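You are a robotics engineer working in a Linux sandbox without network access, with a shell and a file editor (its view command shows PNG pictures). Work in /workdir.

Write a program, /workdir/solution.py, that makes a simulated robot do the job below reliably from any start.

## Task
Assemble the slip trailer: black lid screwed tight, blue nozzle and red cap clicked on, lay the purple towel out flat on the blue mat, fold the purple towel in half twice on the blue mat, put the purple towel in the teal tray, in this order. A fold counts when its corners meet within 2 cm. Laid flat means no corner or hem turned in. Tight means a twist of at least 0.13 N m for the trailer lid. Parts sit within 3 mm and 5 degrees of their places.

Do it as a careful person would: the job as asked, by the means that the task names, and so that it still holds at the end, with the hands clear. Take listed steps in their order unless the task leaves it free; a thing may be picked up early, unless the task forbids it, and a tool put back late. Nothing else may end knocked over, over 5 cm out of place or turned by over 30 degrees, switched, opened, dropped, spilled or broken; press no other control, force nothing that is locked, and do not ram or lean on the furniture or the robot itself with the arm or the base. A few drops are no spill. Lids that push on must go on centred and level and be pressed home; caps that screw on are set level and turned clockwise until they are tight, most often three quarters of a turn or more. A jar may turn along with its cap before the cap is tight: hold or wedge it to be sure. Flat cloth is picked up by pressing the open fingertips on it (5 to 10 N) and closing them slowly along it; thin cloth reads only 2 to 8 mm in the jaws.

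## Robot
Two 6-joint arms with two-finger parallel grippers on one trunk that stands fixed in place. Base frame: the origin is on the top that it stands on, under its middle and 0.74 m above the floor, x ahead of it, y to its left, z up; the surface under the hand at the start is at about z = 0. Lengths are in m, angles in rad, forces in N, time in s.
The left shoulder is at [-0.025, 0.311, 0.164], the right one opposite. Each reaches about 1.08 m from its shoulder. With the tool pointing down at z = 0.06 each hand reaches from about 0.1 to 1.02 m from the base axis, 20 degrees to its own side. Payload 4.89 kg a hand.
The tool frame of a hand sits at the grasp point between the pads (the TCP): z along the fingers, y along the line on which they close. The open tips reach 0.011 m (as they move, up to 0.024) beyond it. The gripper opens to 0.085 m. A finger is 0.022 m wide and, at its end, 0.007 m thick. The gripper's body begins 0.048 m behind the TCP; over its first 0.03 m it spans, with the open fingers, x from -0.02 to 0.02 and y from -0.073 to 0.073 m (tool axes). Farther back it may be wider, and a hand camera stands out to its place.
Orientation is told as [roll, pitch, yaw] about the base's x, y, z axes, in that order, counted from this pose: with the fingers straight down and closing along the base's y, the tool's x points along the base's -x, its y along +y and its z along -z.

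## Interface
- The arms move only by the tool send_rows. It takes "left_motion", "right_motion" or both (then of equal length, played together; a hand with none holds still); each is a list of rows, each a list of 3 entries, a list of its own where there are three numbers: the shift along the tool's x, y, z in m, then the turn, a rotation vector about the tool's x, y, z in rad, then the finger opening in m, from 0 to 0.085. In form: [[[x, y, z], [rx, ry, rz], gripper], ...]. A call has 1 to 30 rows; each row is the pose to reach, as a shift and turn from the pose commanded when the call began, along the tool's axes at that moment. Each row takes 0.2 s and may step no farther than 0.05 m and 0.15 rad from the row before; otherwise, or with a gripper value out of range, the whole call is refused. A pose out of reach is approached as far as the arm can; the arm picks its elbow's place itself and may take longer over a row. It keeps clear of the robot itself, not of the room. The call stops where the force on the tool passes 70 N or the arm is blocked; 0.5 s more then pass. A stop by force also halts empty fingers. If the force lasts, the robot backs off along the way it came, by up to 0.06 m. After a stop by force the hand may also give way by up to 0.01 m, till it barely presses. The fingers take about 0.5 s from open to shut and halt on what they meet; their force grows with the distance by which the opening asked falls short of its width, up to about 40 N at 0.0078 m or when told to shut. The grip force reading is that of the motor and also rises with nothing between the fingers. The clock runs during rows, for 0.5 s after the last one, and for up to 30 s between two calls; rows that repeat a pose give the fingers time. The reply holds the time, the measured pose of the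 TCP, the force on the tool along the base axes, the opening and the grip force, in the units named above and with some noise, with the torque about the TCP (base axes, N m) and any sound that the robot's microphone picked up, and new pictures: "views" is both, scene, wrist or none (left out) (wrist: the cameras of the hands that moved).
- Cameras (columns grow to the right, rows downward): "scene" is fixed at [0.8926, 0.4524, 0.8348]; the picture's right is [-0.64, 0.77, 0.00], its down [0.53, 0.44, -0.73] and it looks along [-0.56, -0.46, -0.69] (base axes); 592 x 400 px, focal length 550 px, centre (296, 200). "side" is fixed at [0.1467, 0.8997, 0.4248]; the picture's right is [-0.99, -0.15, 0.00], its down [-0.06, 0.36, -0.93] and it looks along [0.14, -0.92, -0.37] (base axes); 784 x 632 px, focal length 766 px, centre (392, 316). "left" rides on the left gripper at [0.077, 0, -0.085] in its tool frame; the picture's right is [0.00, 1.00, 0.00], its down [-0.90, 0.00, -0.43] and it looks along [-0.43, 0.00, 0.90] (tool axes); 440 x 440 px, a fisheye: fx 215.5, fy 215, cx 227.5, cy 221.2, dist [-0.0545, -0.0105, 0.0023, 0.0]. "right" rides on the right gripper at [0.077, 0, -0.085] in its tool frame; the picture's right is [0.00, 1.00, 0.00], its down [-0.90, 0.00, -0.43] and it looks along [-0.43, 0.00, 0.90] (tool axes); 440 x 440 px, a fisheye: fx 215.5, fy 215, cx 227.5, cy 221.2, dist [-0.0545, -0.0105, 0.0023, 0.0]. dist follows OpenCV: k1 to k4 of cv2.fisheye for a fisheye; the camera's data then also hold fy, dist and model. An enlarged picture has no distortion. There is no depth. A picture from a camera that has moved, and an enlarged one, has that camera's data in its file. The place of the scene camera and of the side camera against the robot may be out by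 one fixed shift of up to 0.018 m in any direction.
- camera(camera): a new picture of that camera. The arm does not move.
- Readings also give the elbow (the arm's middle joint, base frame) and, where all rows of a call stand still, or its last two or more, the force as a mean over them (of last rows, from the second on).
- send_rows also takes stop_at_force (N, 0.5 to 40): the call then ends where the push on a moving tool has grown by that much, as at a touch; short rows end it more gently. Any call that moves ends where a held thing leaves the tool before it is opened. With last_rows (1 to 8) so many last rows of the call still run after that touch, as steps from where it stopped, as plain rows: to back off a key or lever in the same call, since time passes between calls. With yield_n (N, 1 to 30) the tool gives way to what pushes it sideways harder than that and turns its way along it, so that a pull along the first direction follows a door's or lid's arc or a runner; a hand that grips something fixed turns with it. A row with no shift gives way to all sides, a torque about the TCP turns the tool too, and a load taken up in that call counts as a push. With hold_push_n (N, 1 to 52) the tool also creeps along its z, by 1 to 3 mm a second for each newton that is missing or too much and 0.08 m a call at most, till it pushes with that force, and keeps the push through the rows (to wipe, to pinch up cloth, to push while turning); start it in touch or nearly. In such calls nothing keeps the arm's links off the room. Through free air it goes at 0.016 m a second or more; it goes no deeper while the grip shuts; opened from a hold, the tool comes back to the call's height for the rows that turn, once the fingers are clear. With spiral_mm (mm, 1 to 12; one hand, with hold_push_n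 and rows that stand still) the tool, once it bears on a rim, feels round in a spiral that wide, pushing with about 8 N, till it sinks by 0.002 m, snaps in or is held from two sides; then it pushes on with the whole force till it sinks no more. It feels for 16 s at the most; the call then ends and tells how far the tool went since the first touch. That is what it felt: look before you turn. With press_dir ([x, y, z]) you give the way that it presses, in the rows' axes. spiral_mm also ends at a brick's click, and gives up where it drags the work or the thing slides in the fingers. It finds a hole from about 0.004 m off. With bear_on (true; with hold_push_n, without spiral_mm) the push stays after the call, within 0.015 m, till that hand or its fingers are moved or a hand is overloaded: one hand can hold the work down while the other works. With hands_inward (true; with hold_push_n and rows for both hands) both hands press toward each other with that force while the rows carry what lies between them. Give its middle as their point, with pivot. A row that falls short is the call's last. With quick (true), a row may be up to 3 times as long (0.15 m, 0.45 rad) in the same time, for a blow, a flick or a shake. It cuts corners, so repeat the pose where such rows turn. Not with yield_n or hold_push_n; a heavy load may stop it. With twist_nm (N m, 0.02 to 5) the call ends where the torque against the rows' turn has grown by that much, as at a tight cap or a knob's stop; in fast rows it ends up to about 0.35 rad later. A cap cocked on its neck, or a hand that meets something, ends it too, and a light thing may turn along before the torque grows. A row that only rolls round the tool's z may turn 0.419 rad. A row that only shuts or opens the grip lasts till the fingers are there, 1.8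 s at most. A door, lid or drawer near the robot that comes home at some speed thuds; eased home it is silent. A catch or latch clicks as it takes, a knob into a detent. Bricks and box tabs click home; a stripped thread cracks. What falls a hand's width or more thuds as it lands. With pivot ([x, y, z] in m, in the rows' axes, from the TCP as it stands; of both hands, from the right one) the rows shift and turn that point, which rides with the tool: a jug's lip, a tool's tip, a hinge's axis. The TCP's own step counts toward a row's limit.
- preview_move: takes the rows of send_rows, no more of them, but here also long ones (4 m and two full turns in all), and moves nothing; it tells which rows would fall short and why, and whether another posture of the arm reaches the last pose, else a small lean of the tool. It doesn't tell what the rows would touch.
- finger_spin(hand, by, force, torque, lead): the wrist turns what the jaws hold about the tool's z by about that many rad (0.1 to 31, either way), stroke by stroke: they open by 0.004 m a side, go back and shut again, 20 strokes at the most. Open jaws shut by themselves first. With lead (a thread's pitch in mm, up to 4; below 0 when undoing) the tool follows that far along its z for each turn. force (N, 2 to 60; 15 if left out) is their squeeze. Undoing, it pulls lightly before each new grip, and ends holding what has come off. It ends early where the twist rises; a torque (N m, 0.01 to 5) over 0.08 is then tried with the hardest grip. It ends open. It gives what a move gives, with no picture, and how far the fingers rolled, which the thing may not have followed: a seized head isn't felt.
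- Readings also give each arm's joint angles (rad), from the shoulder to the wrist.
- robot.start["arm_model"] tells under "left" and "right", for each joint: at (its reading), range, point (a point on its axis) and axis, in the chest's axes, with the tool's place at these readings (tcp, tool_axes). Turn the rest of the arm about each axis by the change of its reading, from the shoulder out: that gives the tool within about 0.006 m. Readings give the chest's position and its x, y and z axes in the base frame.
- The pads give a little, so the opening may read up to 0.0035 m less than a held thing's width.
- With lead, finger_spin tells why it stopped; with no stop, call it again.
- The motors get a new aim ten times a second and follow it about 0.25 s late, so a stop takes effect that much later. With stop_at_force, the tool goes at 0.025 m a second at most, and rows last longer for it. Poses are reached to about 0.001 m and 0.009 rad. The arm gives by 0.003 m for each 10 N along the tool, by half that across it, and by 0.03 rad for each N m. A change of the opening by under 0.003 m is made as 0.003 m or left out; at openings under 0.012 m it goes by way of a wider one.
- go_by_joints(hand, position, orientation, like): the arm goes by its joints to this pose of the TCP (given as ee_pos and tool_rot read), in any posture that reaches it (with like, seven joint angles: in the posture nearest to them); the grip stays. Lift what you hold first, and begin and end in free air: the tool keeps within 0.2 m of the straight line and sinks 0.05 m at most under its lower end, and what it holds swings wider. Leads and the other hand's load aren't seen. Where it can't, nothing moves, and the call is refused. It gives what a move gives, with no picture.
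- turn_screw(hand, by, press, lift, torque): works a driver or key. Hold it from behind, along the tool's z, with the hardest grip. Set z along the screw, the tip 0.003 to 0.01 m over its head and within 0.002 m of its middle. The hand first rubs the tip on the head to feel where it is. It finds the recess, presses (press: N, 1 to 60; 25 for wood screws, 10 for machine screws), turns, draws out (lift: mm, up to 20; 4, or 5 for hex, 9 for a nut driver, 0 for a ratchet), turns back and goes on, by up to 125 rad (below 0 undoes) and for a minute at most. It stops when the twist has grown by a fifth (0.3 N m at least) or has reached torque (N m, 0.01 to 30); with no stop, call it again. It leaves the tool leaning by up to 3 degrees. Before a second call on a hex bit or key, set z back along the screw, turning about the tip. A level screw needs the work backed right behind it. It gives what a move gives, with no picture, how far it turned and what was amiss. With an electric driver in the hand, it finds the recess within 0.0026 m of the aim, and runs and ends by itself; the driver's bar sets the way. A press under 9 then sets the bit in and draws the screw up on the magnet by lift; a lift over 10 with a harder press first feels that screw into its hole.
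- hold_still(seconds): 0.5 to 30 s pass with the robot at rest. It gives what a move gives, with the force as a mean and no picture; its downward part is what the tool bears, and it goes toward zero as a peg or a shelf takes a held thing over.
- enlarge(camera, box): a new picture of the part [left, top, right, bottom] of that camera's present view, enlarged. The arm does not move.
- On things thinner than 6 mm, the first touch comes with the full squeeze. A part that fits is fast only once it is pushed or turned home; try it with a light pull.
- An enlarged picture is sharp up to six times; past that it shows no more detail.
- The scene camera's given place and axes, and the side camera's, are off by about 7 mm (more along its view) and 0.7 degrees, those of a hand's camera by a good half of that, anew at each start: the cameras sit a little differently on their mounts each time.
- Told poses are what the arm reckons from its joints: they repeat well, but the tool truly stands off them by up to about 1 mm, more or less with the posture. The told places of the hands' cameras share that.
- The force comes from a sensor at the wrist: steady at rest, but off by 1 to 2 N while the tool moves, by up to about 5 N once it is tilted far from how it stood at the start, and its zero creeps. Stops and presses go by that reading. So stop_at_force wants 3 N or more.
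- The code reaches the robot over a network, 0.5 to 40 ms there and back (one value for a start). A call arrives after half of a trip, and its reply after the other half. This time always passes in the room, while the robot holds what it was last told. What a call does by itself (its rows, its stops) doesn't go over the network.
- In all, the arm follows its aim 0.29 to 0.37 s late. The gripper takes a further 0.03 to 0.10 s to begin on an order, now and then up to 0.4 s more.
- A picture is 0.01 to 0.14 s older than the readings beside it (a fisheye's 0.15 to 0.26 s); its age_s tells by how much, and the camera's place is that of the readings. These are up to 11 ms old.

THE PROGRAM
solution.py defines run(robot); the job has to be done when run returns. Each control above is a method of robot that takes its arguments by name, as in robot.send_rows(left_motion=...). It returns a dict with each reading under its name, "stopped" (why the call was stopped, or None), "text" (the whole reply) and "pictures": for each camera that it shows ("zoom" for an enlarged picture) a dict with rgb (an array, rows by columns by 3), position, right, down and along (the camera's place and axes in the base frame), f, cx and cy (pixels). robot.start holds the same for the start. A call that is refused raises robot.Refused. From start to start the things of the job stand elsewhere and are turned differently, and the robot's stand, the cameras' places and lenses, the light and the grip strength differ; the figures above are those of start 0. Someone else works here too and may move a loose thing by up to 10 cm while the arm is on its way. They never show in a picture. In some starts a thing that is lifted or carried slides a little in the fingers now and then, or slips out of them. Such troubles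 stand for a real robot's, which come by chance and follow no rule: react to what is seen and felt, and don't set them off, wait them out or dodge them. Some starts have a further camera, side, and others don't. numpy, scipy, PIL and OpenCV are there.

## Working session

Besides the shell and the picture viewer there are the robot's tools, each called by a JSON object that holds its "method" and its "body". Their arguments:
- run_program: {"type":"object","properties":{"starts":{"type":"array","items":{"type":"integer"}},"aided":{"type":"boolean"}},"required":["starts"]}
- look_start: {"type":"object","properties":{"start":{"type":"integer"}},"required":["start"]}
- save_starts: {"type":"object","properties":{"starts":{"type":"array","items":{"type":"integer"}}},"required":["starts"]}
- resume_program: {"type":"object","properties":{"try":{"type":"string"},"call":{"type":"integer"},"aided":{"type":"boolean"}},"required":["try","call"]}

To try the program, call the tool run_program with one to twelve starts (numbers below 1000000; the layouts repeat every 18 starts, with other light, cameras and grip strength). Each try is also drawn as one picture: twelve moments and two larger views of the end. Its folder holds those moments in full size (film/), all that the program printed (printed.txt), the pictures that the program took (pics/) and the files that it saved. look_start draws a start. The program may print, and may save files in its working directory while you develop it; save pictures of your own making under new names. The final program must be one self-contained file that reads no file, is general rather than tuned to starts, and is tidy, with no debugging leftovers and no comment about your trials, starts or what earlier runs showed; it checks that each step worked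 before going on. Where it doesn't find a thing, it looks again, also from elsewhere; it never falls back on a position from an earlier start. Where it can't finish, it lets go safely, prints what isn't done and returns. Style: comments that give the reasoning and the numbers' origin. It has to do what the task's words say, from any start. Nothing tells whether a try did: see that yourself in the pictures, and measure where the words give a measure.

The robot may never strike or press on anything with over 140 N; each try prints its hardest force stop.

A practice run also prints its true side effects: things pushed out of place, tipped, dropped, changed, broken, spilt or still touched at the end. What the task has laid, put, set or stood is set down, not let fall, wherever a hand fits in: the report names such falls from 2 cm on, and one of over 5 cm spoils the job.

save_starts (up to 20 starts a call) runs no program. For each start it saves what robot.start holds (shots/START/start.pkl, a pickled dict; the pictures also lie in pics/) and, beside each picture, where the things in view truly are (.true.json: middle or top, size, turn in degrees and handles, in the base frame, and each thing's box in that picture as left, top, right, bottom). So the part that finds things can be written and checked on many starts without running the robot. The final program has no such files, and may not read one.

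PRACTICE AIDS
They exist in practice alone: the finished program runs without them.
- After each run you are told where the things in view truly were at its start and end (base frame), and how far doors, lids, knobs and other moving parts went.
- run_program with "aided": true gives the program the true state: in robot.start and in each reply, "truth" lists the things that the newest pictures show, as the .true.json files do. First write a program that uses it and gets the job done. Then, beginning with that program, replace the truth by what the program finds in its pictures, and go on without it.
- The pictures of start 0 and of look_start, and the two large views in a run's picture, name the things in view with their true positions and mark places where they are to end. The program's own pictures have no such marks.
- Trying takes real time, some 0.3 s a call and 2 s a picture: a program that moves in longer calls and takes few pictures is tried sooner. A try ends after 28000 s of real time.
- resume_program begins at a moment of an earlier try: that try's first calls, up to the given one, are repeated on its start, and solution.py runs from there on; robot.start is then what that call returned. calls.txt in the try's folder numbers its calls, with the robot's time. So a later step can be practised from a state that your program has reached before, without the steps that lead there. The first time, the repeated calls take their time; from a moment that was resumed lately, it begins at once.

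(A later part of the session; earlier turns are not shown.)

View /workdir/v/m.png

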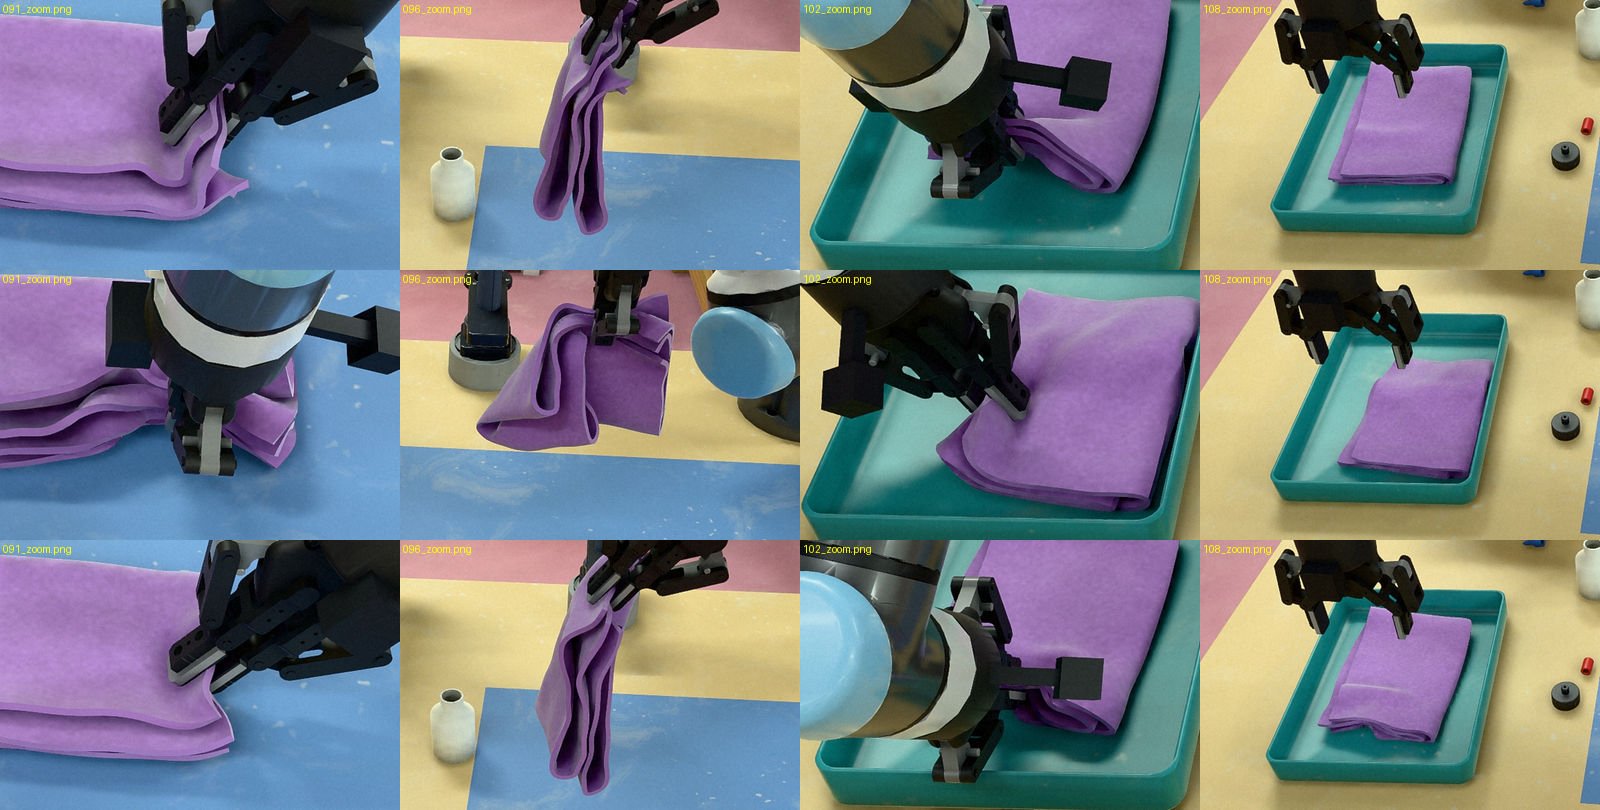

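```bash
cd /workdir; cat src/base0.py
```

```text
import math, time, pickle, re
import numpy as np, cv2
from scipy.spatial.transform import Rotation as Rot
np.set_printoptions(precision=4, suppress=True, linewidth=200)
DOWN = np.diag([-1.0, 1.0, -1.0]); UP=np.array([0,0,1.0])
def rpy_to_R(rpy): return Rot.from_euler('xyz', rpy).as_matrix() @ DOWN
def R_to_rpy(R): return Rot.from_matrix(R @ DOWN).as_euler('xyz')
def rv(v): return Rot.from_rotvec(v).as_matrix()
def log(R): return Rot.from_matrix(R).as_rotvec()
def Rz(a): return rv([0,0,a])
def Ry(a): return rv([0,a,0])
def Rx(a): return rv([a,0,0])
def down(yaw=0.0, pitch=0.0, roll=0.0): return Rz(yaw) @ Ry(pitch) @ Rx(roll) @ DOWN
def V(*a): return np.array(a,float)
def unit(v): return np.asarray(v,float)/np.linalg.norm(v)
QUIET=False
_LOG=open('log.txt','w') if __name__!='base0' else None
def say(*a): print(*a,file=_LOG,flush=True)
class Halt(Exception): pass
class Bot:
    def __init__(s, robot):
        s.r = robot; s.last = robot.start; s.grip = {}
        for h in ('left','right'):
            g=s.last[h+'_finger_gap']
            s.grip[h] = 0.0 if s.last[h+'_finger_force']>10 else min(0.085, g)
    def pose(s, h): return np.array(s.last[h+'_ee_pos']), rpy_to_R(s.last[h+'_tool_rot'])
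    def p(s,h): return s.pose(h)[0]
    def R(s,h): return s.pose(h)[1]
    def path(s, ways, step=0.04, turn=0.13, hold=0, **kw):
        """ways: hand -> list of (p,R,g), None keeps"""
        poses={h:[] for h in ways}; cur={h:(*s.pose(h),s.grip[h]) for h in ways}
        for i in range(len(next(iter(ways.values())))):
            nxt={h:tuple(c if v is None else (np.array(v,float) if k<2 else v) for k,(c,v) in enumerate(zip(cur[h],(list(ways[h][i])+[None,None])[:3]))) for h in ways}
            w={h:log(cur[h][1].T@nxt[h][1]) for h in ways}
            n=max([1]+[max(math.ceil(np.linalg.norm(nxt[h][0]-cur[h][0])/step), math.ceil(np.linalg.norm(w[h])/turn)) for h in ways])
            for h in ways:
                for k in range(1,n+1):
                    poses[h].append((cur[h][0]+(nxt[h][0]-cur[h][0])*k/n, cur[h][1]@rv(w[h]*k/n), nxt[h][2]))
            cur=nxt
        for h in ways: poses[h]+=[poses[h][-1]]*hold
        N=len(poses[h]); ch=math.ceil(N/math.ceil(N/30))
        for a in range(0,N,ch):
            args={}
            for h in ways:
                p0,R0=s.pose(h)
                args[h+'_motion']=[[(R0.T@(p-p0)).tolist(), log(R0.T@R).tolist(), float(g)] for p,R,g in poses[h][a:a+ch]]
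                s.grip[h]=poses[h][a:a+ch][-1][2]
            s.last=s.r.send_rows(**args,**kw)
            err=max(np.linalg.norm(s.p(h)-poses[h][a:a+ch][-1][0]) for h in ways)
            for h in ways: s.log(h)
            if s.last["stopped"] or err>0.015:
                s.extra()
                if not kw: raise Halt(str(s.last['stopped'])+' err %.3f'%err)
                return s.last
        return s.last
    def extra(s):
        x=[l[:150] for l in s.last['text'].split('\n') if not re.match(r'(left_|right_|chest|time|left joints|right joints)',l)]
        if x: say('   >>',x)
    def move(s,h,p=None,R=None,g=None,**kw): return s.path({h:[(p,R,g)]},**kw)
    def rel(s, rows, **kw):
        """rows: hand -> list of (shift in base axes, g)"""
        args={}
        for h,rs in rows.items():
            R=s.R(h); args[h+'_motion']=[[(R.T@np.array(d,float)).tolist(),[0,0,0],float(g)] for d,g in rs]; s.grip[h]=rs[-1][1]
        s.last=s.r.send_rows(**args,**kw)
        for h in rows: s.log(h)
        s.extra(); return s.last
    def call(s,name,h=None,**kw):
        if h: kw['hand']=h
        s.last=getattr(s.r,name)(**kw)
        for k in ([h] if h else ['left','right']): s.log(k)
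        s.extra(); return s.last
    def log(s,h):
        if QUIET: return
        l=s.last
        say(h[0], 't',l['time'], l[h+'_ee_pos'], l[h+'_tool_rot'], 'F',l[h+'_contact_force'],'T',l[h+'_torque'],'gap',l[h+'_finger_gap'],l[h+'_finger_force'], 'STOP' if l['stopped'] else '')
    def pic(s, cam):
        o = s.r.camera(camera=cam); s.tr=o; return o['pictures'][cam]
    def zoom(s, cam, box):
        o = s.r.enlarge(camera=cam, box=[int(b) for b in box]); s.tr=o; return o['pictures']['zoom']
    def cam(s,h):
        pp,RR=s.pose(h)
        return dict(position=pp+RR@V(0.077,0,-0.085),right=RR[:,1],down=RR@V(-0.903,0,-0.43),along=RR@V(-0.43,0,0.903),f=215.5,fy=215,cx=227.5,cy=221.2,dist=[-0.0545,-0.0105,0.0023,0],model='fisheye')
    def zoom_at(s,h,P,w):
        u=np.clip(project(s.cam(h),P),w,440-w); return s.zoom(h,[u[0]-w,u[1]-w,u[0]+w,u[1]+w])
def project(pic, P):
    P=np.asarray(P,float); d=P-pic['position']
    x,y,z = d@pic['right'], d@pic['down'], d@pic['along']
    if pic.get('model')=='fisheye':
        r=np.hypot(x,y)+1e-12; t=np.arctan2(r,z); k=pic['dist']
        td=t*(1+k[0]*t**2+k[1]*t**4+k[2]*t**6+k[3]*t**8)
        return np.stack([pic['cx']+pic['f']*td*x/r, pic['cy']+pic['fy']*td*y/r],-1)
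    return np.stack([pic['cx']+pic['f']*x/z, pic['cy']+pic.get('fy',pic['f'])*y/z],-1)
def truth(o, name):
    r=[x for x in o['truth'] if x['name']==name]
    return r[-1] if r else None
def towel(b,cam='scene'):
    b.pic(cam); t=truth(b.tr,'purple towel'); print('TOWEL',t and [t.get(k) for k in ('own_corners','lies_open','top_z')]); return t
def sweep(b, fns, T, **kw):
    """fns: hand -> f(s) giving (p,R) for s in 0..1; eased over T seconds"""
    n=int(round(T/0.2)); ss=0.5-0.5*np.cos(np.pi*np.arange(1,n+1)/n)
    return b.path({h:[(*f(x),None) for x in ss] for h,f in fns.items()}, step=0.0499, turn=0.149, **kw)
def ease(b, goals, T=None, **kw):
    fns={}; TT=1.2
    for h,(p,R) in goals.items():
        p0,R0=b.pose(h); p=p0 if p is None else np.array(p,float); w=log(R0.T@(R0 if R is None else R))
        fns[h]=(lambda x,p0=p0,R0=R0,p=p,w=w:(p0+(p-p0)*x,R0@rv(w*x)))
        TT=max(TT,np.linalg.norm(p-p0)/0.13,np.linalg.norm(w)/0.45)
    return sweep(b,fns,T or TT,**kw)
def pinch(b, spots, g=0.04, push=6, ztouch=0.036):
    b.path({h:[(V(*b.p(h)[:2],max(0.16,b.p(h)[2])),None,g),(V(c[0],c[1],0.16),down(y),g),(V(c[0],c[1],ztouch),None,None)] for h,(c,y) in spots.items()})
    for h,(c,y) in spots.items():
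        b.move(h,V(c[0],c[1],0.01),down(y),stop_at_force=3,step=0.01)
        b.rel({h:[([0,0,0],x) for x in (g,g,*np.arange(g-0.007,0.0119,-0.007),0,0)]},hold_push_n=push)
def overview(b,h='left',p=(0.42,0.125,0.38)):
    b.move(h,V(*p),down(),0.085); return towel(b,h)
def wrap(a,c=0.0,period=2*np.pi): return c+(a-c+period/2)%period-period/2
def hem_pinch(b, spots, g=0.036, push=6, ztouch=0.036, inset=0.005):
    """spots: hand -> (point on hem, outward unit vector, yaw)"""
    cs={h:(c-n*(inset+g/2),y) for h,(c,n,y) in spots.items()}
    b.path({h:[(V(*b.p(h)[:2],max(0.16,b.p(h)[2])),None,g),(V(c[0],c[1],0.16),down(y),g),(V(c[0],c[1],ztouch),None,None)] for h,(c,y) in cs.items()})
    for h,(c,y) in cs.items():
        n=spots[h][1]
        b.move(h,V(c[0],c[1],0.01),down(y),stop_at_force=3,step=0.01)
        b.rel({h:[(-n*(g-max(x,0.006))/2,x) for x in (g,g,*np.arange(g-0.006,0.0119,-0.006),0,0)]},hold_push_n=push)
def flat(v): return V(v[0],v[1],0)
def perp(v): return V(-v[1],v[0],0)
def ang(v): return math.atan2(v[1],v[0])
def release(b,hs,g=0.04):
    b.path({h:[(None,None,g)] for h in hs},hold=1)
    b.path({h:[(b.p(h)+V(0,0,0.15),None,g)] for h in hs})
BOTH=('left','right')
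def tip(g): return 0.011+math.sqrt(0.0575**2-(g/2-0.0055)**2)-0.044
def twist(b,h,a,g,n=None,hold=0,**kw):
    n=n or max(1,math.ceil(abs(a)/0.1))
    return b.call('send_rows',**{h+'_motion':[[[0,0,0],[0,0,a*min(k,n)/n],g] for k in range(1,n+1+hold)]},**kw)
def corners(b,cam='scene'): return np.array(towel(b,cam)['own_corners'])
def hem(b, spots, g=0.04, push=10, inset=0.006, ztouch=0.036, zup=0.12):
    """spots: hand -> (point on hem, outward unit vector, yaw)"""
    cs={h:(c-n*(inset+g/2),y) for h,(c,n,y) in spots.items()}
    b.path({h:[(V(*b.p(h)[:2],max(zup,b.p(h)[2])),None,g),(V(c[0],c[1],zup),down(y),g),(V(c[0],c[1],ztouch),None,None)] for h,(c,y) in cs.items()})
    for h,(c,y) in cs.items():
        n=spots[h][1]
        b.move(h,V(c[0],c[1],0.01),down(y),stop_at_force=3,step=0.01)
        b.rel({h:[(-n*(g-max(x,0.006))/2,x) for x in (g,g,*np.arange(g-0.007,0.0119,-0.007),0,0)]},hold_push_n=push)
        print('hem',h[0],b.last[h+'_finger_gap'],end='; ')
```

```bash
cd /workdir; cat src/kin0.py; cat exp/common.py; cat exp/e30.py; cat exp/e26.py; cat q.sh; cat mont.py; cat last.sh
```

```text
MIRROR={'right':V(1,1,1),'left':V(1,-1,1)}
FOOT=V(0.06,-0.42,0.164)
def fk(h,q):
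    u=V(math.cos(q[0]),math.sin(q[0]),0); v=V(-u[1],u[0],0)
    E=FOOT+0.425*(math.sin(q[1])*u+math.cos(q[1])*UP)
    W1=E+0.392*(math.sin(q[1]+q[2])*u+math.cos(q[1]+q[2])*UP)
    n=math.cos(q[3])*u+math.sin(q[3])*UP
    z=math.sin(q[4])*np.cross(v,n)+math.cos(q[4])*v
    x=-math.cos(q[5])*n-math.sin(q[5])*np.cross(z,n)
    W=W1+0.134*v+0.1*n
    m=MIRROR[h]; x,z=x*m,z*m
    return (W*m+0.2423*z), np.column_stack([x,np.cross(z,x),z])
def ik(h,p,R):
    m=MIRROR[h]; x,z=R[:,0]*m,R[:,2]*m
    W=p*m-0.2423*z-FOOT; r=math.hypot(W[0],W[1])
    if r<0.15: return None
    q1=math.atan2(W[1],W[0])-math.asin(0.134/r)
    u=V(math.cos(q1),math.sin(q1),0); v=V(-u[1],u[0],0)
    n=unit(np.cross(z,v)); W1=W-0.1*n; a,c=W1@u,W1[2]
    k=(a*a+c*c-0.425**2-0.392**2)/(2*0.425*0.392)
    if abs(k)>1: return None
    q3=math.acos(k); q2=math.atan2(a,c)-math.atan2(0.392*math.sin(q3),0.425+0.392*k)
    return V(q1,q2,q3,math.atan2(n[2],n@u),math.acos(z@v),math.atan2(-x@np.cross(z,n),-x@n))
def travel(b,h,p,R,g=None,z=0.2,**kw):
    p0,R0=b.pose(h); p=np.array(p,float)
    a=V(p0[0],p0[1],max(z,p0[2])); c=V(p[0],p[1],max(z,p[2]))
    q0,q1=ik(h,a,R0),ik(h,c,R); print('   q',q1)
    n=max(2,math.ceil(np.abs(q1-q0).max()/0.1))
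    return b.path({h:[(a,R0,g)]+[(*fk(h,q0+(q1-q0)*k/n),g) for k in range(1,n+1)]+[(p,R,g)]},step=0.049,turn=0.149,**kw)
def look(b,M):
    b.path({'right':[(V(0.45,-0.3,0.3),down(),None)],'left':[(M+V(0.08,0,0.33),down(),0.085)]})
    C=corners(b,'left'); b.pic('side'); return C
def mid(b, spots, g=0.04, push=10, ztouch=0.04, zup=0.12):
    b.path({h:[(V(*b.p(h)[:2],max(zup,b.p(h)[2])),None,g),(V(c[0],c[1],zup),down(y),g),(V(c[0],c[1],ztouch),None,None)] for h,(c,y) in spots.items()})
    for h,(c,y) in spots.items():
        b.move(h,V(c[0],c[1],0.01),down(y),stop_at_force=3,step=0.01)
        b.rel({h:[((0,0,0),x) for x in (g,g,*np.arange(g-0.007,0.0119,-0.007),0,0)]},hold_push_n=push)
        print("pinch",h[0],b.last[h+"_finger_gap"],end="; ")
def spread(C):
    D=C[:,None]-C[None]; print('SPREAD xy %.1f 3d %.1f'%(1e3*np.linalg.norm(D[...,:2],axis=2).max(),1e3*np.linalg.norm(D,axis=2).max()))
def lay(b,hs,d,run,z1,roll,T=None,brush=0.3):
    P={h:b.pose(h) for h in hs}; S=lambda s:min(1,s/0.9); ax=np.cross(UP,d)
    sweep(b,{h:(lambda s,p0=p0,R0=R0:(p0+d*run*s-UP*(p0[2]-z1)*(brush*S(s)+(1-brush)*S(s)**2.2),rv(ax*roll*S(s)**2)@R0)) for h,(p0,R0) in P.items()},T or 5.6)
def slide_off(b,hs,d):
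    b.path({h:[(None,None,0.03)] for h in hs},hold=1); b.path({h:[(b.p(h)+0.04*d+0.02*UP,None,None)] for h in hs},step=0.02); b.path({h:[(b.p(h)+0.15*UP,None,None)] for h in hs})
def edge_pinch(b,h,c,n,yaw,g,inset,roll,push,keep=1.0):
    """c point on hem, n outward; roll>0 lowers the outer finger; keep=1: inner finger stays"""
    R=rv(np.cross(UP,n)*roll)@down(yaw); m=flat(c)-n*(inset+g/2)
    P=lambda z:m+UP*z-R[:,2]*tip(g)
    b.path({h:[(V(*b.p(h)[:2],max(0.1,b.p(h)[2])),None,g),(P(0.07),R,g),(P(0.022),None,None)]})
    b.move(h,P(-0.01),R,stop_at_force=3,step=0.01)
    b.rel({h:[(-keep*n*(g-max(x,0.008))/2,x) for x in (g,g,*np.arange(g-0.007,0.0119,-0.007),0,0)]},hold_push_n=push)
def flip(b,h,goal,e,roll=1.2,rise=0.40):
    p0,R0=b.pose(h); T=tip(0.008); ax=np.cross(UP,e); p0=flat(p0+R0[:,2]*T); L=np.linalg.norm(goal-p0)
    roll-=math.asin(-R0[:,2]@e)
    def f(s):
        R=rv(ax*roll*s)@R0
        return p0+(goal-p0)*(1-math.cos(np.pi*s))/2+V(0,0,0.006+0.032*s+rise*L*math.sin(np.pi*s))-R[:,2]*T,R
    sweep(b,{h:f},6)
    b.pic(h); p=b.p(h)
    b.move(h,p+0.006*UP,None,0.03,hold=1)
    b.move(h,p+0.07*e+0.03*UP,step=0.01)
    b.move(h,b.p(h)+V(0,0,0.1))
import os,json
def claim():
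    Q=json.load(open('/workdir/exp/queue.json'))
    for k,v in enumerate(Q):
        try: os.mkdir('/workdir/exp/claimed/%d'%k)
        except OSError: continue
        print('VARIANT',v); return v
    print('VARIANT last',Q[-1]); return Q[-1]
def cq(b,cam='scene'):
    b.pic(cam); t=truth(b.tr,'purple towel'); return np.array(t['own_corners'])
def rel(C,k=None,tag=''):
    k=int(np.argmin(C[:,2])) if k is None else k
    D=C[:,None]-C[None]
    print(tag,'ref',k,C[k],'others',[(i,*np.round(1e3*(C[i]-C[k])).astype(int).tolist()) for i in range(4) if i!=k],'xy %.1f 3d %.1f'%(1e3*np.linalg.norm(D[...,:2],axis=2).max(),1e3*np.linalg.norm(D,axis=2).max()))
TIP=tip(0.008)
def tipp(b,h): return b.p(h)+b.R(h)[:,2]*TIP
def smooth(x): x=min(1,max(0,x)); return x*x*(3-2*x)
def lay2(b,hs,d,run,z1,roll0,roll1=0.0,T=5.6,brush=0.3,keep=0.6):
    """fingertips go down to z1 while dragging run along d; rolled roll0 (wrist leading) while the free end lands"""
    ax=np.cross(UP,d); P={h:(tipp(b,h),b.R(h)) for h in hs}; S=lambda s:min(1,s/0.9)
    def at(p,R0,a): R=rv(ax*a)@R0; return p-R[:,2]*TIP,R
    if roll0: sweep(b,{h:(lambda s,p0=p0,R0=R0:at(p0,R0,roll0*s)) for h,(p0,R0) in P.items()},max(1.2,roll0/0.4))
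    sweep(b,{h:(lambda s,p0=p0,R0=R0:at(p0+d*run*s-UP*(p0[2]-z1)*(brush*S(s)+(1-brush)*S(s)**2.2),R0,roll0+(roll1-roll0)*smooth((s-0.9*keep)/(1-0.9*keep)))) for h,(p0,R0) in P.items()},T)
def flatten(b,M,C,W=0.18):
    pinch(b,{'left':(C[2]+V(-0.02,0.002,0),0.0)},push=10)
    ease(b,{'left':(V(0.33,M[1]+0.03,0.52),None)})
    ease(b,{'left':(M+V(0.0,-0.16,0.52),down(np.pi/2))})
    ease(b,{'left':(M+V(0.0,-0.16,0.47),None)})
    p0=b.p('left')
    sweep(b,{'left':lambda s:(p0+V(0,0.39*s,-0.36*s**1.2),down(np.pi/2))},4)
    b.move('right',V(M[0],M[1]-0.17,0.25),down(-np.pi/2),0.04); C=cq(b,'right')
    d=unit(flat(C[0]-b.p('left')))
    pinch(b,{'right':(C[0]-0.022*d,ang(d))},push=10)
    ease(b,{'left':(M+V(0.17,0.22,0.3),down(np.pi/2)),'right':(M+V(0.17,-0.215,0.3),down(-np.pi/2))})
    ease(b,{h:(flat(b.p(h))+V(0,0,0.235),None) for h in BOTH})
    ease(b,{h:(flat(b.p(h))+V(-0.24,0,0.035),None) for h in BOTH},T=3)
    release(b,['right'])
    b.move('right',M+V(0.05,-0.08,0.25),down(-0.5)); C=cq(b,'right'); k=3
    e1=unit(flat(C[k]-C[2])); e2=perp(e1)*np.sign(perp(e1)@(C[k]-C[0]))
    hem(b,{'right':(C[k]-0.014*e1,e2,ang(e1))})
    ease(b,{'left':(M+V(-0.06,W,0.34),down(np.pi/4)),'right':(M+V(-0.06,-W,0.34),down(-np.pi/2))})
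    ease(b,{h:(flat(b.p(h))+V(0,0,0.27),None) for h in BOTH})
    ease(b,{h:(flat(b.p(h))+V(0.25,0,0.03),None) for h in BOTH},T=3.6)
    release(b,BOTH)
def look(b,M):
    b.move('right',V(0.45,-0.3,0.3),down()); b.move('left',M+V(0.10,0,0.27),down(),0.085)
    return cq(b,'left')
def flip2(b,h,goal,e,roll=1.2,rise=0.40,s0=0.0,start=None):
    """goal: fingertip place; the arc runs from start (on the mat) and is joined at s0"""
    p0=flat(tipp(b,h)) if start is None else start; R0=b.R(h); ax=np.cross(UP,e); L=np.linalg.norm(goal-p0)
    r0=math.asin(-R0[:,2]@e); R0=rv(-ax*r0)@R0
    def f(s):
        R=rv(ax*(r0+(roll-r0)*max(0,(s-s0)/(1-s0))))@R0
        return p0+(goal-p0)*(1-math.cos(np.pi*s))/2+V(0,0,0.006+0.032*s+rise*L*math.sin(np.pi*s))-R[:,2]*TIP,R
    if s0: ease(b,{h:f(s0)})
    sweep(b,{h:lambda s:f(s0+(1-s0)*s)},6*(1-s0)+s0*2)
    p=b.p(h)
    b.move(h,p+0.006*UP,None,0.03,hold=1)
    b.move(h,p+0.07*e+0.03*UP,step=0.01)
    b.move(h,b.p(h)+V(0,0,0.1))
def edge_pinch2(b,spots,n,g=0.056,inset=-0.006,roll=0.12,push=10):
    """spots: hand -> (point on hem, yaw); n outward"""
    Rs={h:rv(np.cross(UP,n)*roll)@down(y) for h,(c,y) in spots.items()}
    P=lambda h,z:flat(spots[h][0])-n*(inset+g/2)+UP*z-Rs[h][:,2]*tip(g)
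    b.path({h:[(P(h,0.12),Rs[h],g),(P(h,0.026),None,None)] for h in spots})
    for h in spots: b.move(h,P(h,-0.01),Rs[h],stop_at_force=3,step=0.01)
    b.rel({h:[(-n*(g-max(x,0.008))/2,x) for x in (g,g,*np.arange(g-0.007,0.0119,-0.007),0,0)] for h in spots},hold_push_n=push)
    print('edge',[b.last[h+'_finger_gap'] for h in spots],end='; ')
def flip3(b,goals,e,roll=1.2,rise=0.40,zland=0.038,back=0.3,out=0.07,g=0.03,tug=0,up=0.03):
    ax=np.cross(UP,e); F={}; G={}
    for h,goal in goals.items():
        p0=flat(tipp(b,h)); R0=b.R(h); r0=math.asin(-R0[:,2]@e); R0=rv(-ax*r0)@R0; L=np.linalg.norm(goal-p0)
        def f(s,p0=p0,R0=R0,r0=r0,L=L,goal=goal):
            R=rv(ax*(r0+(roll-r0)*s))@R0
            return p0+(goal-p0)*(1-math.cos(np.pi*s))/2+V(0,0,0.006+(zland-0.006)*s+rise*L*math.sin(np.pi*s))-R[:,2]*TIP,R
        def w(s,R0=R0,goal=goal):
            R=rv(ax*(roll-back*s))@R0
            return goal+out*s*e+UP*(zland+0.006+up*s)-R[:,2]*TIP,R
        F[h]=f; G[h]=w
    sweep(b,F,6)
    if tug: b.path({h:[(F[h](1)[0]+e*tug*k,None,None) for k in (0.5,1,1,0.5,0,0)] for h in goals})
    rel(cq(b,'left'),3,'held')
    b.path({h:[(*G[h](0),g)] for h in goals},hold=1)
    sweep(b,G,2)
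    b.path({h:[(b.p(h)+0.1*UP,None,None)] for h in goals})
def fold1(b,M,C,xfar,yc,kroll):
    near,far=flat(C[0]+C[1])/2,flat(C[2]+C[3])/2; e=unit(far-near); W=np.linalg.norm(far-near)/2-0.014
    b.path({'left':[(near+V(0.014,0,0.25),down(ang(e)),0.04)],'right':[(far+V(0,-0.25,0.25),down(ang(e)),0.04)]})
    b.move('right',far+V(-0.014,0,0.25))
    mid(b,{'right':(far-0.014*e,ang(e)),"left":(near+0.014*e,ang(e))})
    ease(b,{h:(flat(b.p(h))+0.235*UP,None) for h in BOTH})
    c=V(xfar-0.133,yc+0.16,0.225)
    ease(b,{'right':(c+V(W,0,0),down()),'left':(c-V(W,0,0),down())})
    lay2(b,BOTH,V(0,-1,0),0.26,0.011,kroll)
    release(b,BOTH)

def carry(b,C,e,T,u,inset=0.04,side=0.07,g=0.06,roll=0.0,push=10,run=0.11,zland=0.028):
    h='right'; n=-perp(e); c=flat(C.mean(0))-inset*e+side*n
    b.move('left',V(0.4,0.5,0.35)); b.move(h,c+0.25*UP,down(ang(-n)))
    mid(b,{h:(c,ang(-n))},g=g,ztouch=0.062,push=push)
    ease(b,{h:(b.p(h)+V(0,0,0.28)-0.03*e,None)}); rel(cq(b,'right'),3,'hang')
    d=-perp(u); c=T+(0.1-side)*u-0.09*d
    ease(b,{h:(c+0.3*UP,down(ang(u)))})
    ease(b,{h:(c+0.16*UP,None)})
    ease(b,{h:(c+(0.14-inset+0.02)*UP,None)})
    lay2(b,[h],d,run,zland,roll,T=3.6,brush=0.4)
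    rel(cq(b,'right'),3,'landed')
    b.path({h:[(b.p(h)+d*(x-0.015)/2,None,x) for x in (*np.arange(0.025,g+0.006,0.01),g+0.005)]}); b.move(h,b.p(h)+V(0,0,0.15))
    b.move(h,T+V(0.06,0,0.16),down(),0.085); C=cq(b,h); rel(C,3,'TRAY'); print('drag dir',d)
def zs(b,P,w,cam='scene'):
    c=b.r.start['pictures'].get(cam) if cam in b.r.start.get('pictures',{}) else None
    if c is None: c=b.pic(cam); b.r.start.setdefault('pictures',{})[cam]=c
    u=project(c,P); H,W=c['rgb'].shape[:2]; u=np.clip(u,w,[W-w,H-w]); return b.zoom(cam,[u[0]-w,u[1]-w,u[0]+w,u[1]+w])
def scoop(b,h,c,n,yaw,g,out,roll,push):
    ax=np.cross(UP,n); R=rv(ax*roll)@down(yaw); m=flat(c)+n*(out-g/2*math.cos(roll))
    P=lambda z:m+UP*(z+g/2*math.sin(roll))-R[:,2]*tip(g)
    b.path({h:[(P(0.12),R,g),(P(0.022),None,None)]})
    b.move(h,P(-0.01),R,stop_at_force=3,step=0.01); z0=(b.p(h)-P(0))[2]
    y=R[:,1]*np.sign(R[:,1]@n); y=unit(flat(y))*y@unit(flat(y))*0+y if False else y
    k=KEEP
    b.rel({h:[((-y*(1-k)-k*(n*(2*(y@n))-y))*(g-max(x,0.016))/2,x) for x in (g,g,*np.arange(g-0.006,0.0119,-0.006),0,0)]},hold_push_n=push)
    print('scoop touch %.4f gap'%z0,b.last[h+'_finger_gap'],'tip',tipp(b,h)-flat(c))
def run(robot):
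    global KEEP
    b=Bot(robot); v=claim(); h='right'; C=cq(b,'left'); KEEP=v.get('keep',0)
    T=V(0.499,-0.397,0); y=math.radians(3); u=V(math.cos(y),math.sin(y),0); roll=v['roll']
    b.move('left',V(0.4,0.55,0.35))
    if v['edge']=='y': n=V(0,1,0); yaw=0; c=flat(C[3])-v['side']*V(1,0,0)+0.002*n; L=0.2; d=u; lat=perp(u)*(0.06-v['side'])*-1; half=0.139; zc=V(0,0,0)
    else: n=V(1,0,0); yaw=-np.pi/2; c=flat(C[3])-v['side']*V(0,1,0)+0.013*n; L=0.14; d=-perp(u); lat=u*(0.1-v['side']); half=0.109
    ease(b,{h:(c+0.25*UP,down(yaw))})
    scoop(b,h,c,n,yaw,v['g'],0.006,roll,v.get('push',10)); zs(b,tipp(b,h)+0.02*UP,40); rel(cq(b,'right'),3,'gripped')
    p0=tipp(b,h); R0=b.R(h); L-=(c-p0)@n
    sweep(b,{h:lambda s:(p0-n*(L-0.03)*s+UP*(L+0.02)*math.sin(s*np.pi/2)-R0[:,2]*TIP,R0)},3)
    ease(b,{h:(flat(b.p(h))+0.34*UP,None)}); rel(cq(b,'right'),3,'hang'); zs(b,tipp(b,h)-0.07*UP,75)
    c=T+lat-(half-0.015)*d; R=Rz(ang(d)-ang(n))@R0
    ease(b,{h:(c+0.32*UP-R[:,2]*TIP,R)})
    ease(b,{h:(c+(L+0.04)*UP-R[:,2]*TIP,None)})
    lay2(b,[h],d,L+0.012,v.get('zl',0.016),0,T=4.4,brush=0.4)
    rel(cq(b,'right'),3,'landed'); g=v['g']; zs(b,tipp(b,h)+0.02*UP,50); p=b.p(h); y=R[:,1]*np.sign(R[:,1]@d)
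    b.path({h:[(p+(d*(y@d)-UP*y[2])*(x-0.015)/2,None,x) for x in (*np.arange(0.025,g+0.001,0.01),g)]}); b.move(h,b.p(h)+V(0,0,0.12)+0.03*d)
    b.move(h,T+V(0.06,0,0.16),down(),0.085); C=cq(b,h); rel(C,3,'TRAY'); print(d); zs(b,T+0.02*UP,90)
def run(robot):
    b=Bot(robot); v=claim(); M=np.array(truth(robot.start,'blue mat')['top'])
    O=M+V(0.03,-0.03,0) if M[1]>0.15 and M[0]<0.4 else M
    flatten(b,O,np.array(truth(robot.start,'purple towel')['own_corners']))
    C=look(b,M); d=lambda i,j:round(1e3*np.linalg.norm(C[i]-C[j])); print('FLAT',d(0,1),d(3,2),d(1,2),d(0,3),'diag',d(0,2),d(1,3))
    yc=np.clip(M[1]-0.06,-0.03,0.11)
    fold1(b,M,C,M[0]+0.10,yc,v['kroll']); iA,iB,iC,iD=3,2,1,0
    C=look(b,M-V(0.06,0.05,0)); print('F1 B-A',1e3*(C[iB]-C[iA]),'C-D',1e3*(C[iC]-C[iD]),C[iA])
    B,A=flat(C[iA]),flat(C[iD]); e=unit(B-A); n=-perp(e); dd={'left':0.022,'right':0.172}
    b.move('left',A+dd['left']*n+V(0.02,0,0.2),down(ang(n))); b.move('right',A+dd['right']*n+V(0.02,-0.05,0.2),down(ang(-n)))
    edge_pinch2(b,{'left':(A+dd['left']*n,ang(n)),'right':(A+dd['right']*n,ang(-n))},-e)
    flip3(b,{h:B+dd[h]*n-((tipp(b,h)-A)@e)*e+v.get('over',0)*1e-3*e for h in BOTH},e,**v['flip'])
    C=look(b,M-V(0.04,0.05,0.08)); rel(C,iA,'F2')
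    t=[x for x in robot.start['truth'] if x['name']=='teal tray' and 'top' in x][0]; y=math.radians(t['yaw']+90)
    carry(b,C,e,flat(t['top']),V(math.cos(y),math.sin(y),0),**v['carry'])
#!/bin/bash
# q.sh EXPFILE 'JSON list of variants'
cd /workdir; cat src/base0.py src/kin0.py exp/common.py $1 > solution.py; rm -rf exp/claimed; mkdir exp/claimed; echo "$2" > exp/queue.json; python3 -m py_compile solution.py; date
import sys,glob
from PIL import Image, ImageDraw
out=sys.argv[1]; cols=int(sys.argv[2]); size=int(sys.argv[3]); fs=sys.argv[4:]
ims=[Image.open(f).convert('RGB') for f in fs]
ims=[i.resize((size,int(i.height*size/i.width)),Image.LANCZOS) for i in ims]
h=max(i.height for i in ims)
W=Image.new('RGB',(size*cols,h*((len(ims)+cols-1)//cols)))
for k,(i,f) in enumerate(zip(ims,fs)):
    ImageDraw.Draw(i).text((3,3),f.split('/')[-1],fill=(255,255,0))
    W.paste(i,((k%cols)*size,(k//cols)*h))
W.save(out)
#!/bin/bash
# montage of the last run's pictures: last.sh COLS SIZE [grep pattern]
R=$(ls -d /workdir/runs/* | tail -1); date; echo $R
python3 /workdir/mont.py /workdir/v/m.png ${1:-4} ${2:-400} $(ls $R/pics/*.png | grep -v /000_ | grep -E "${3:-.}")
```

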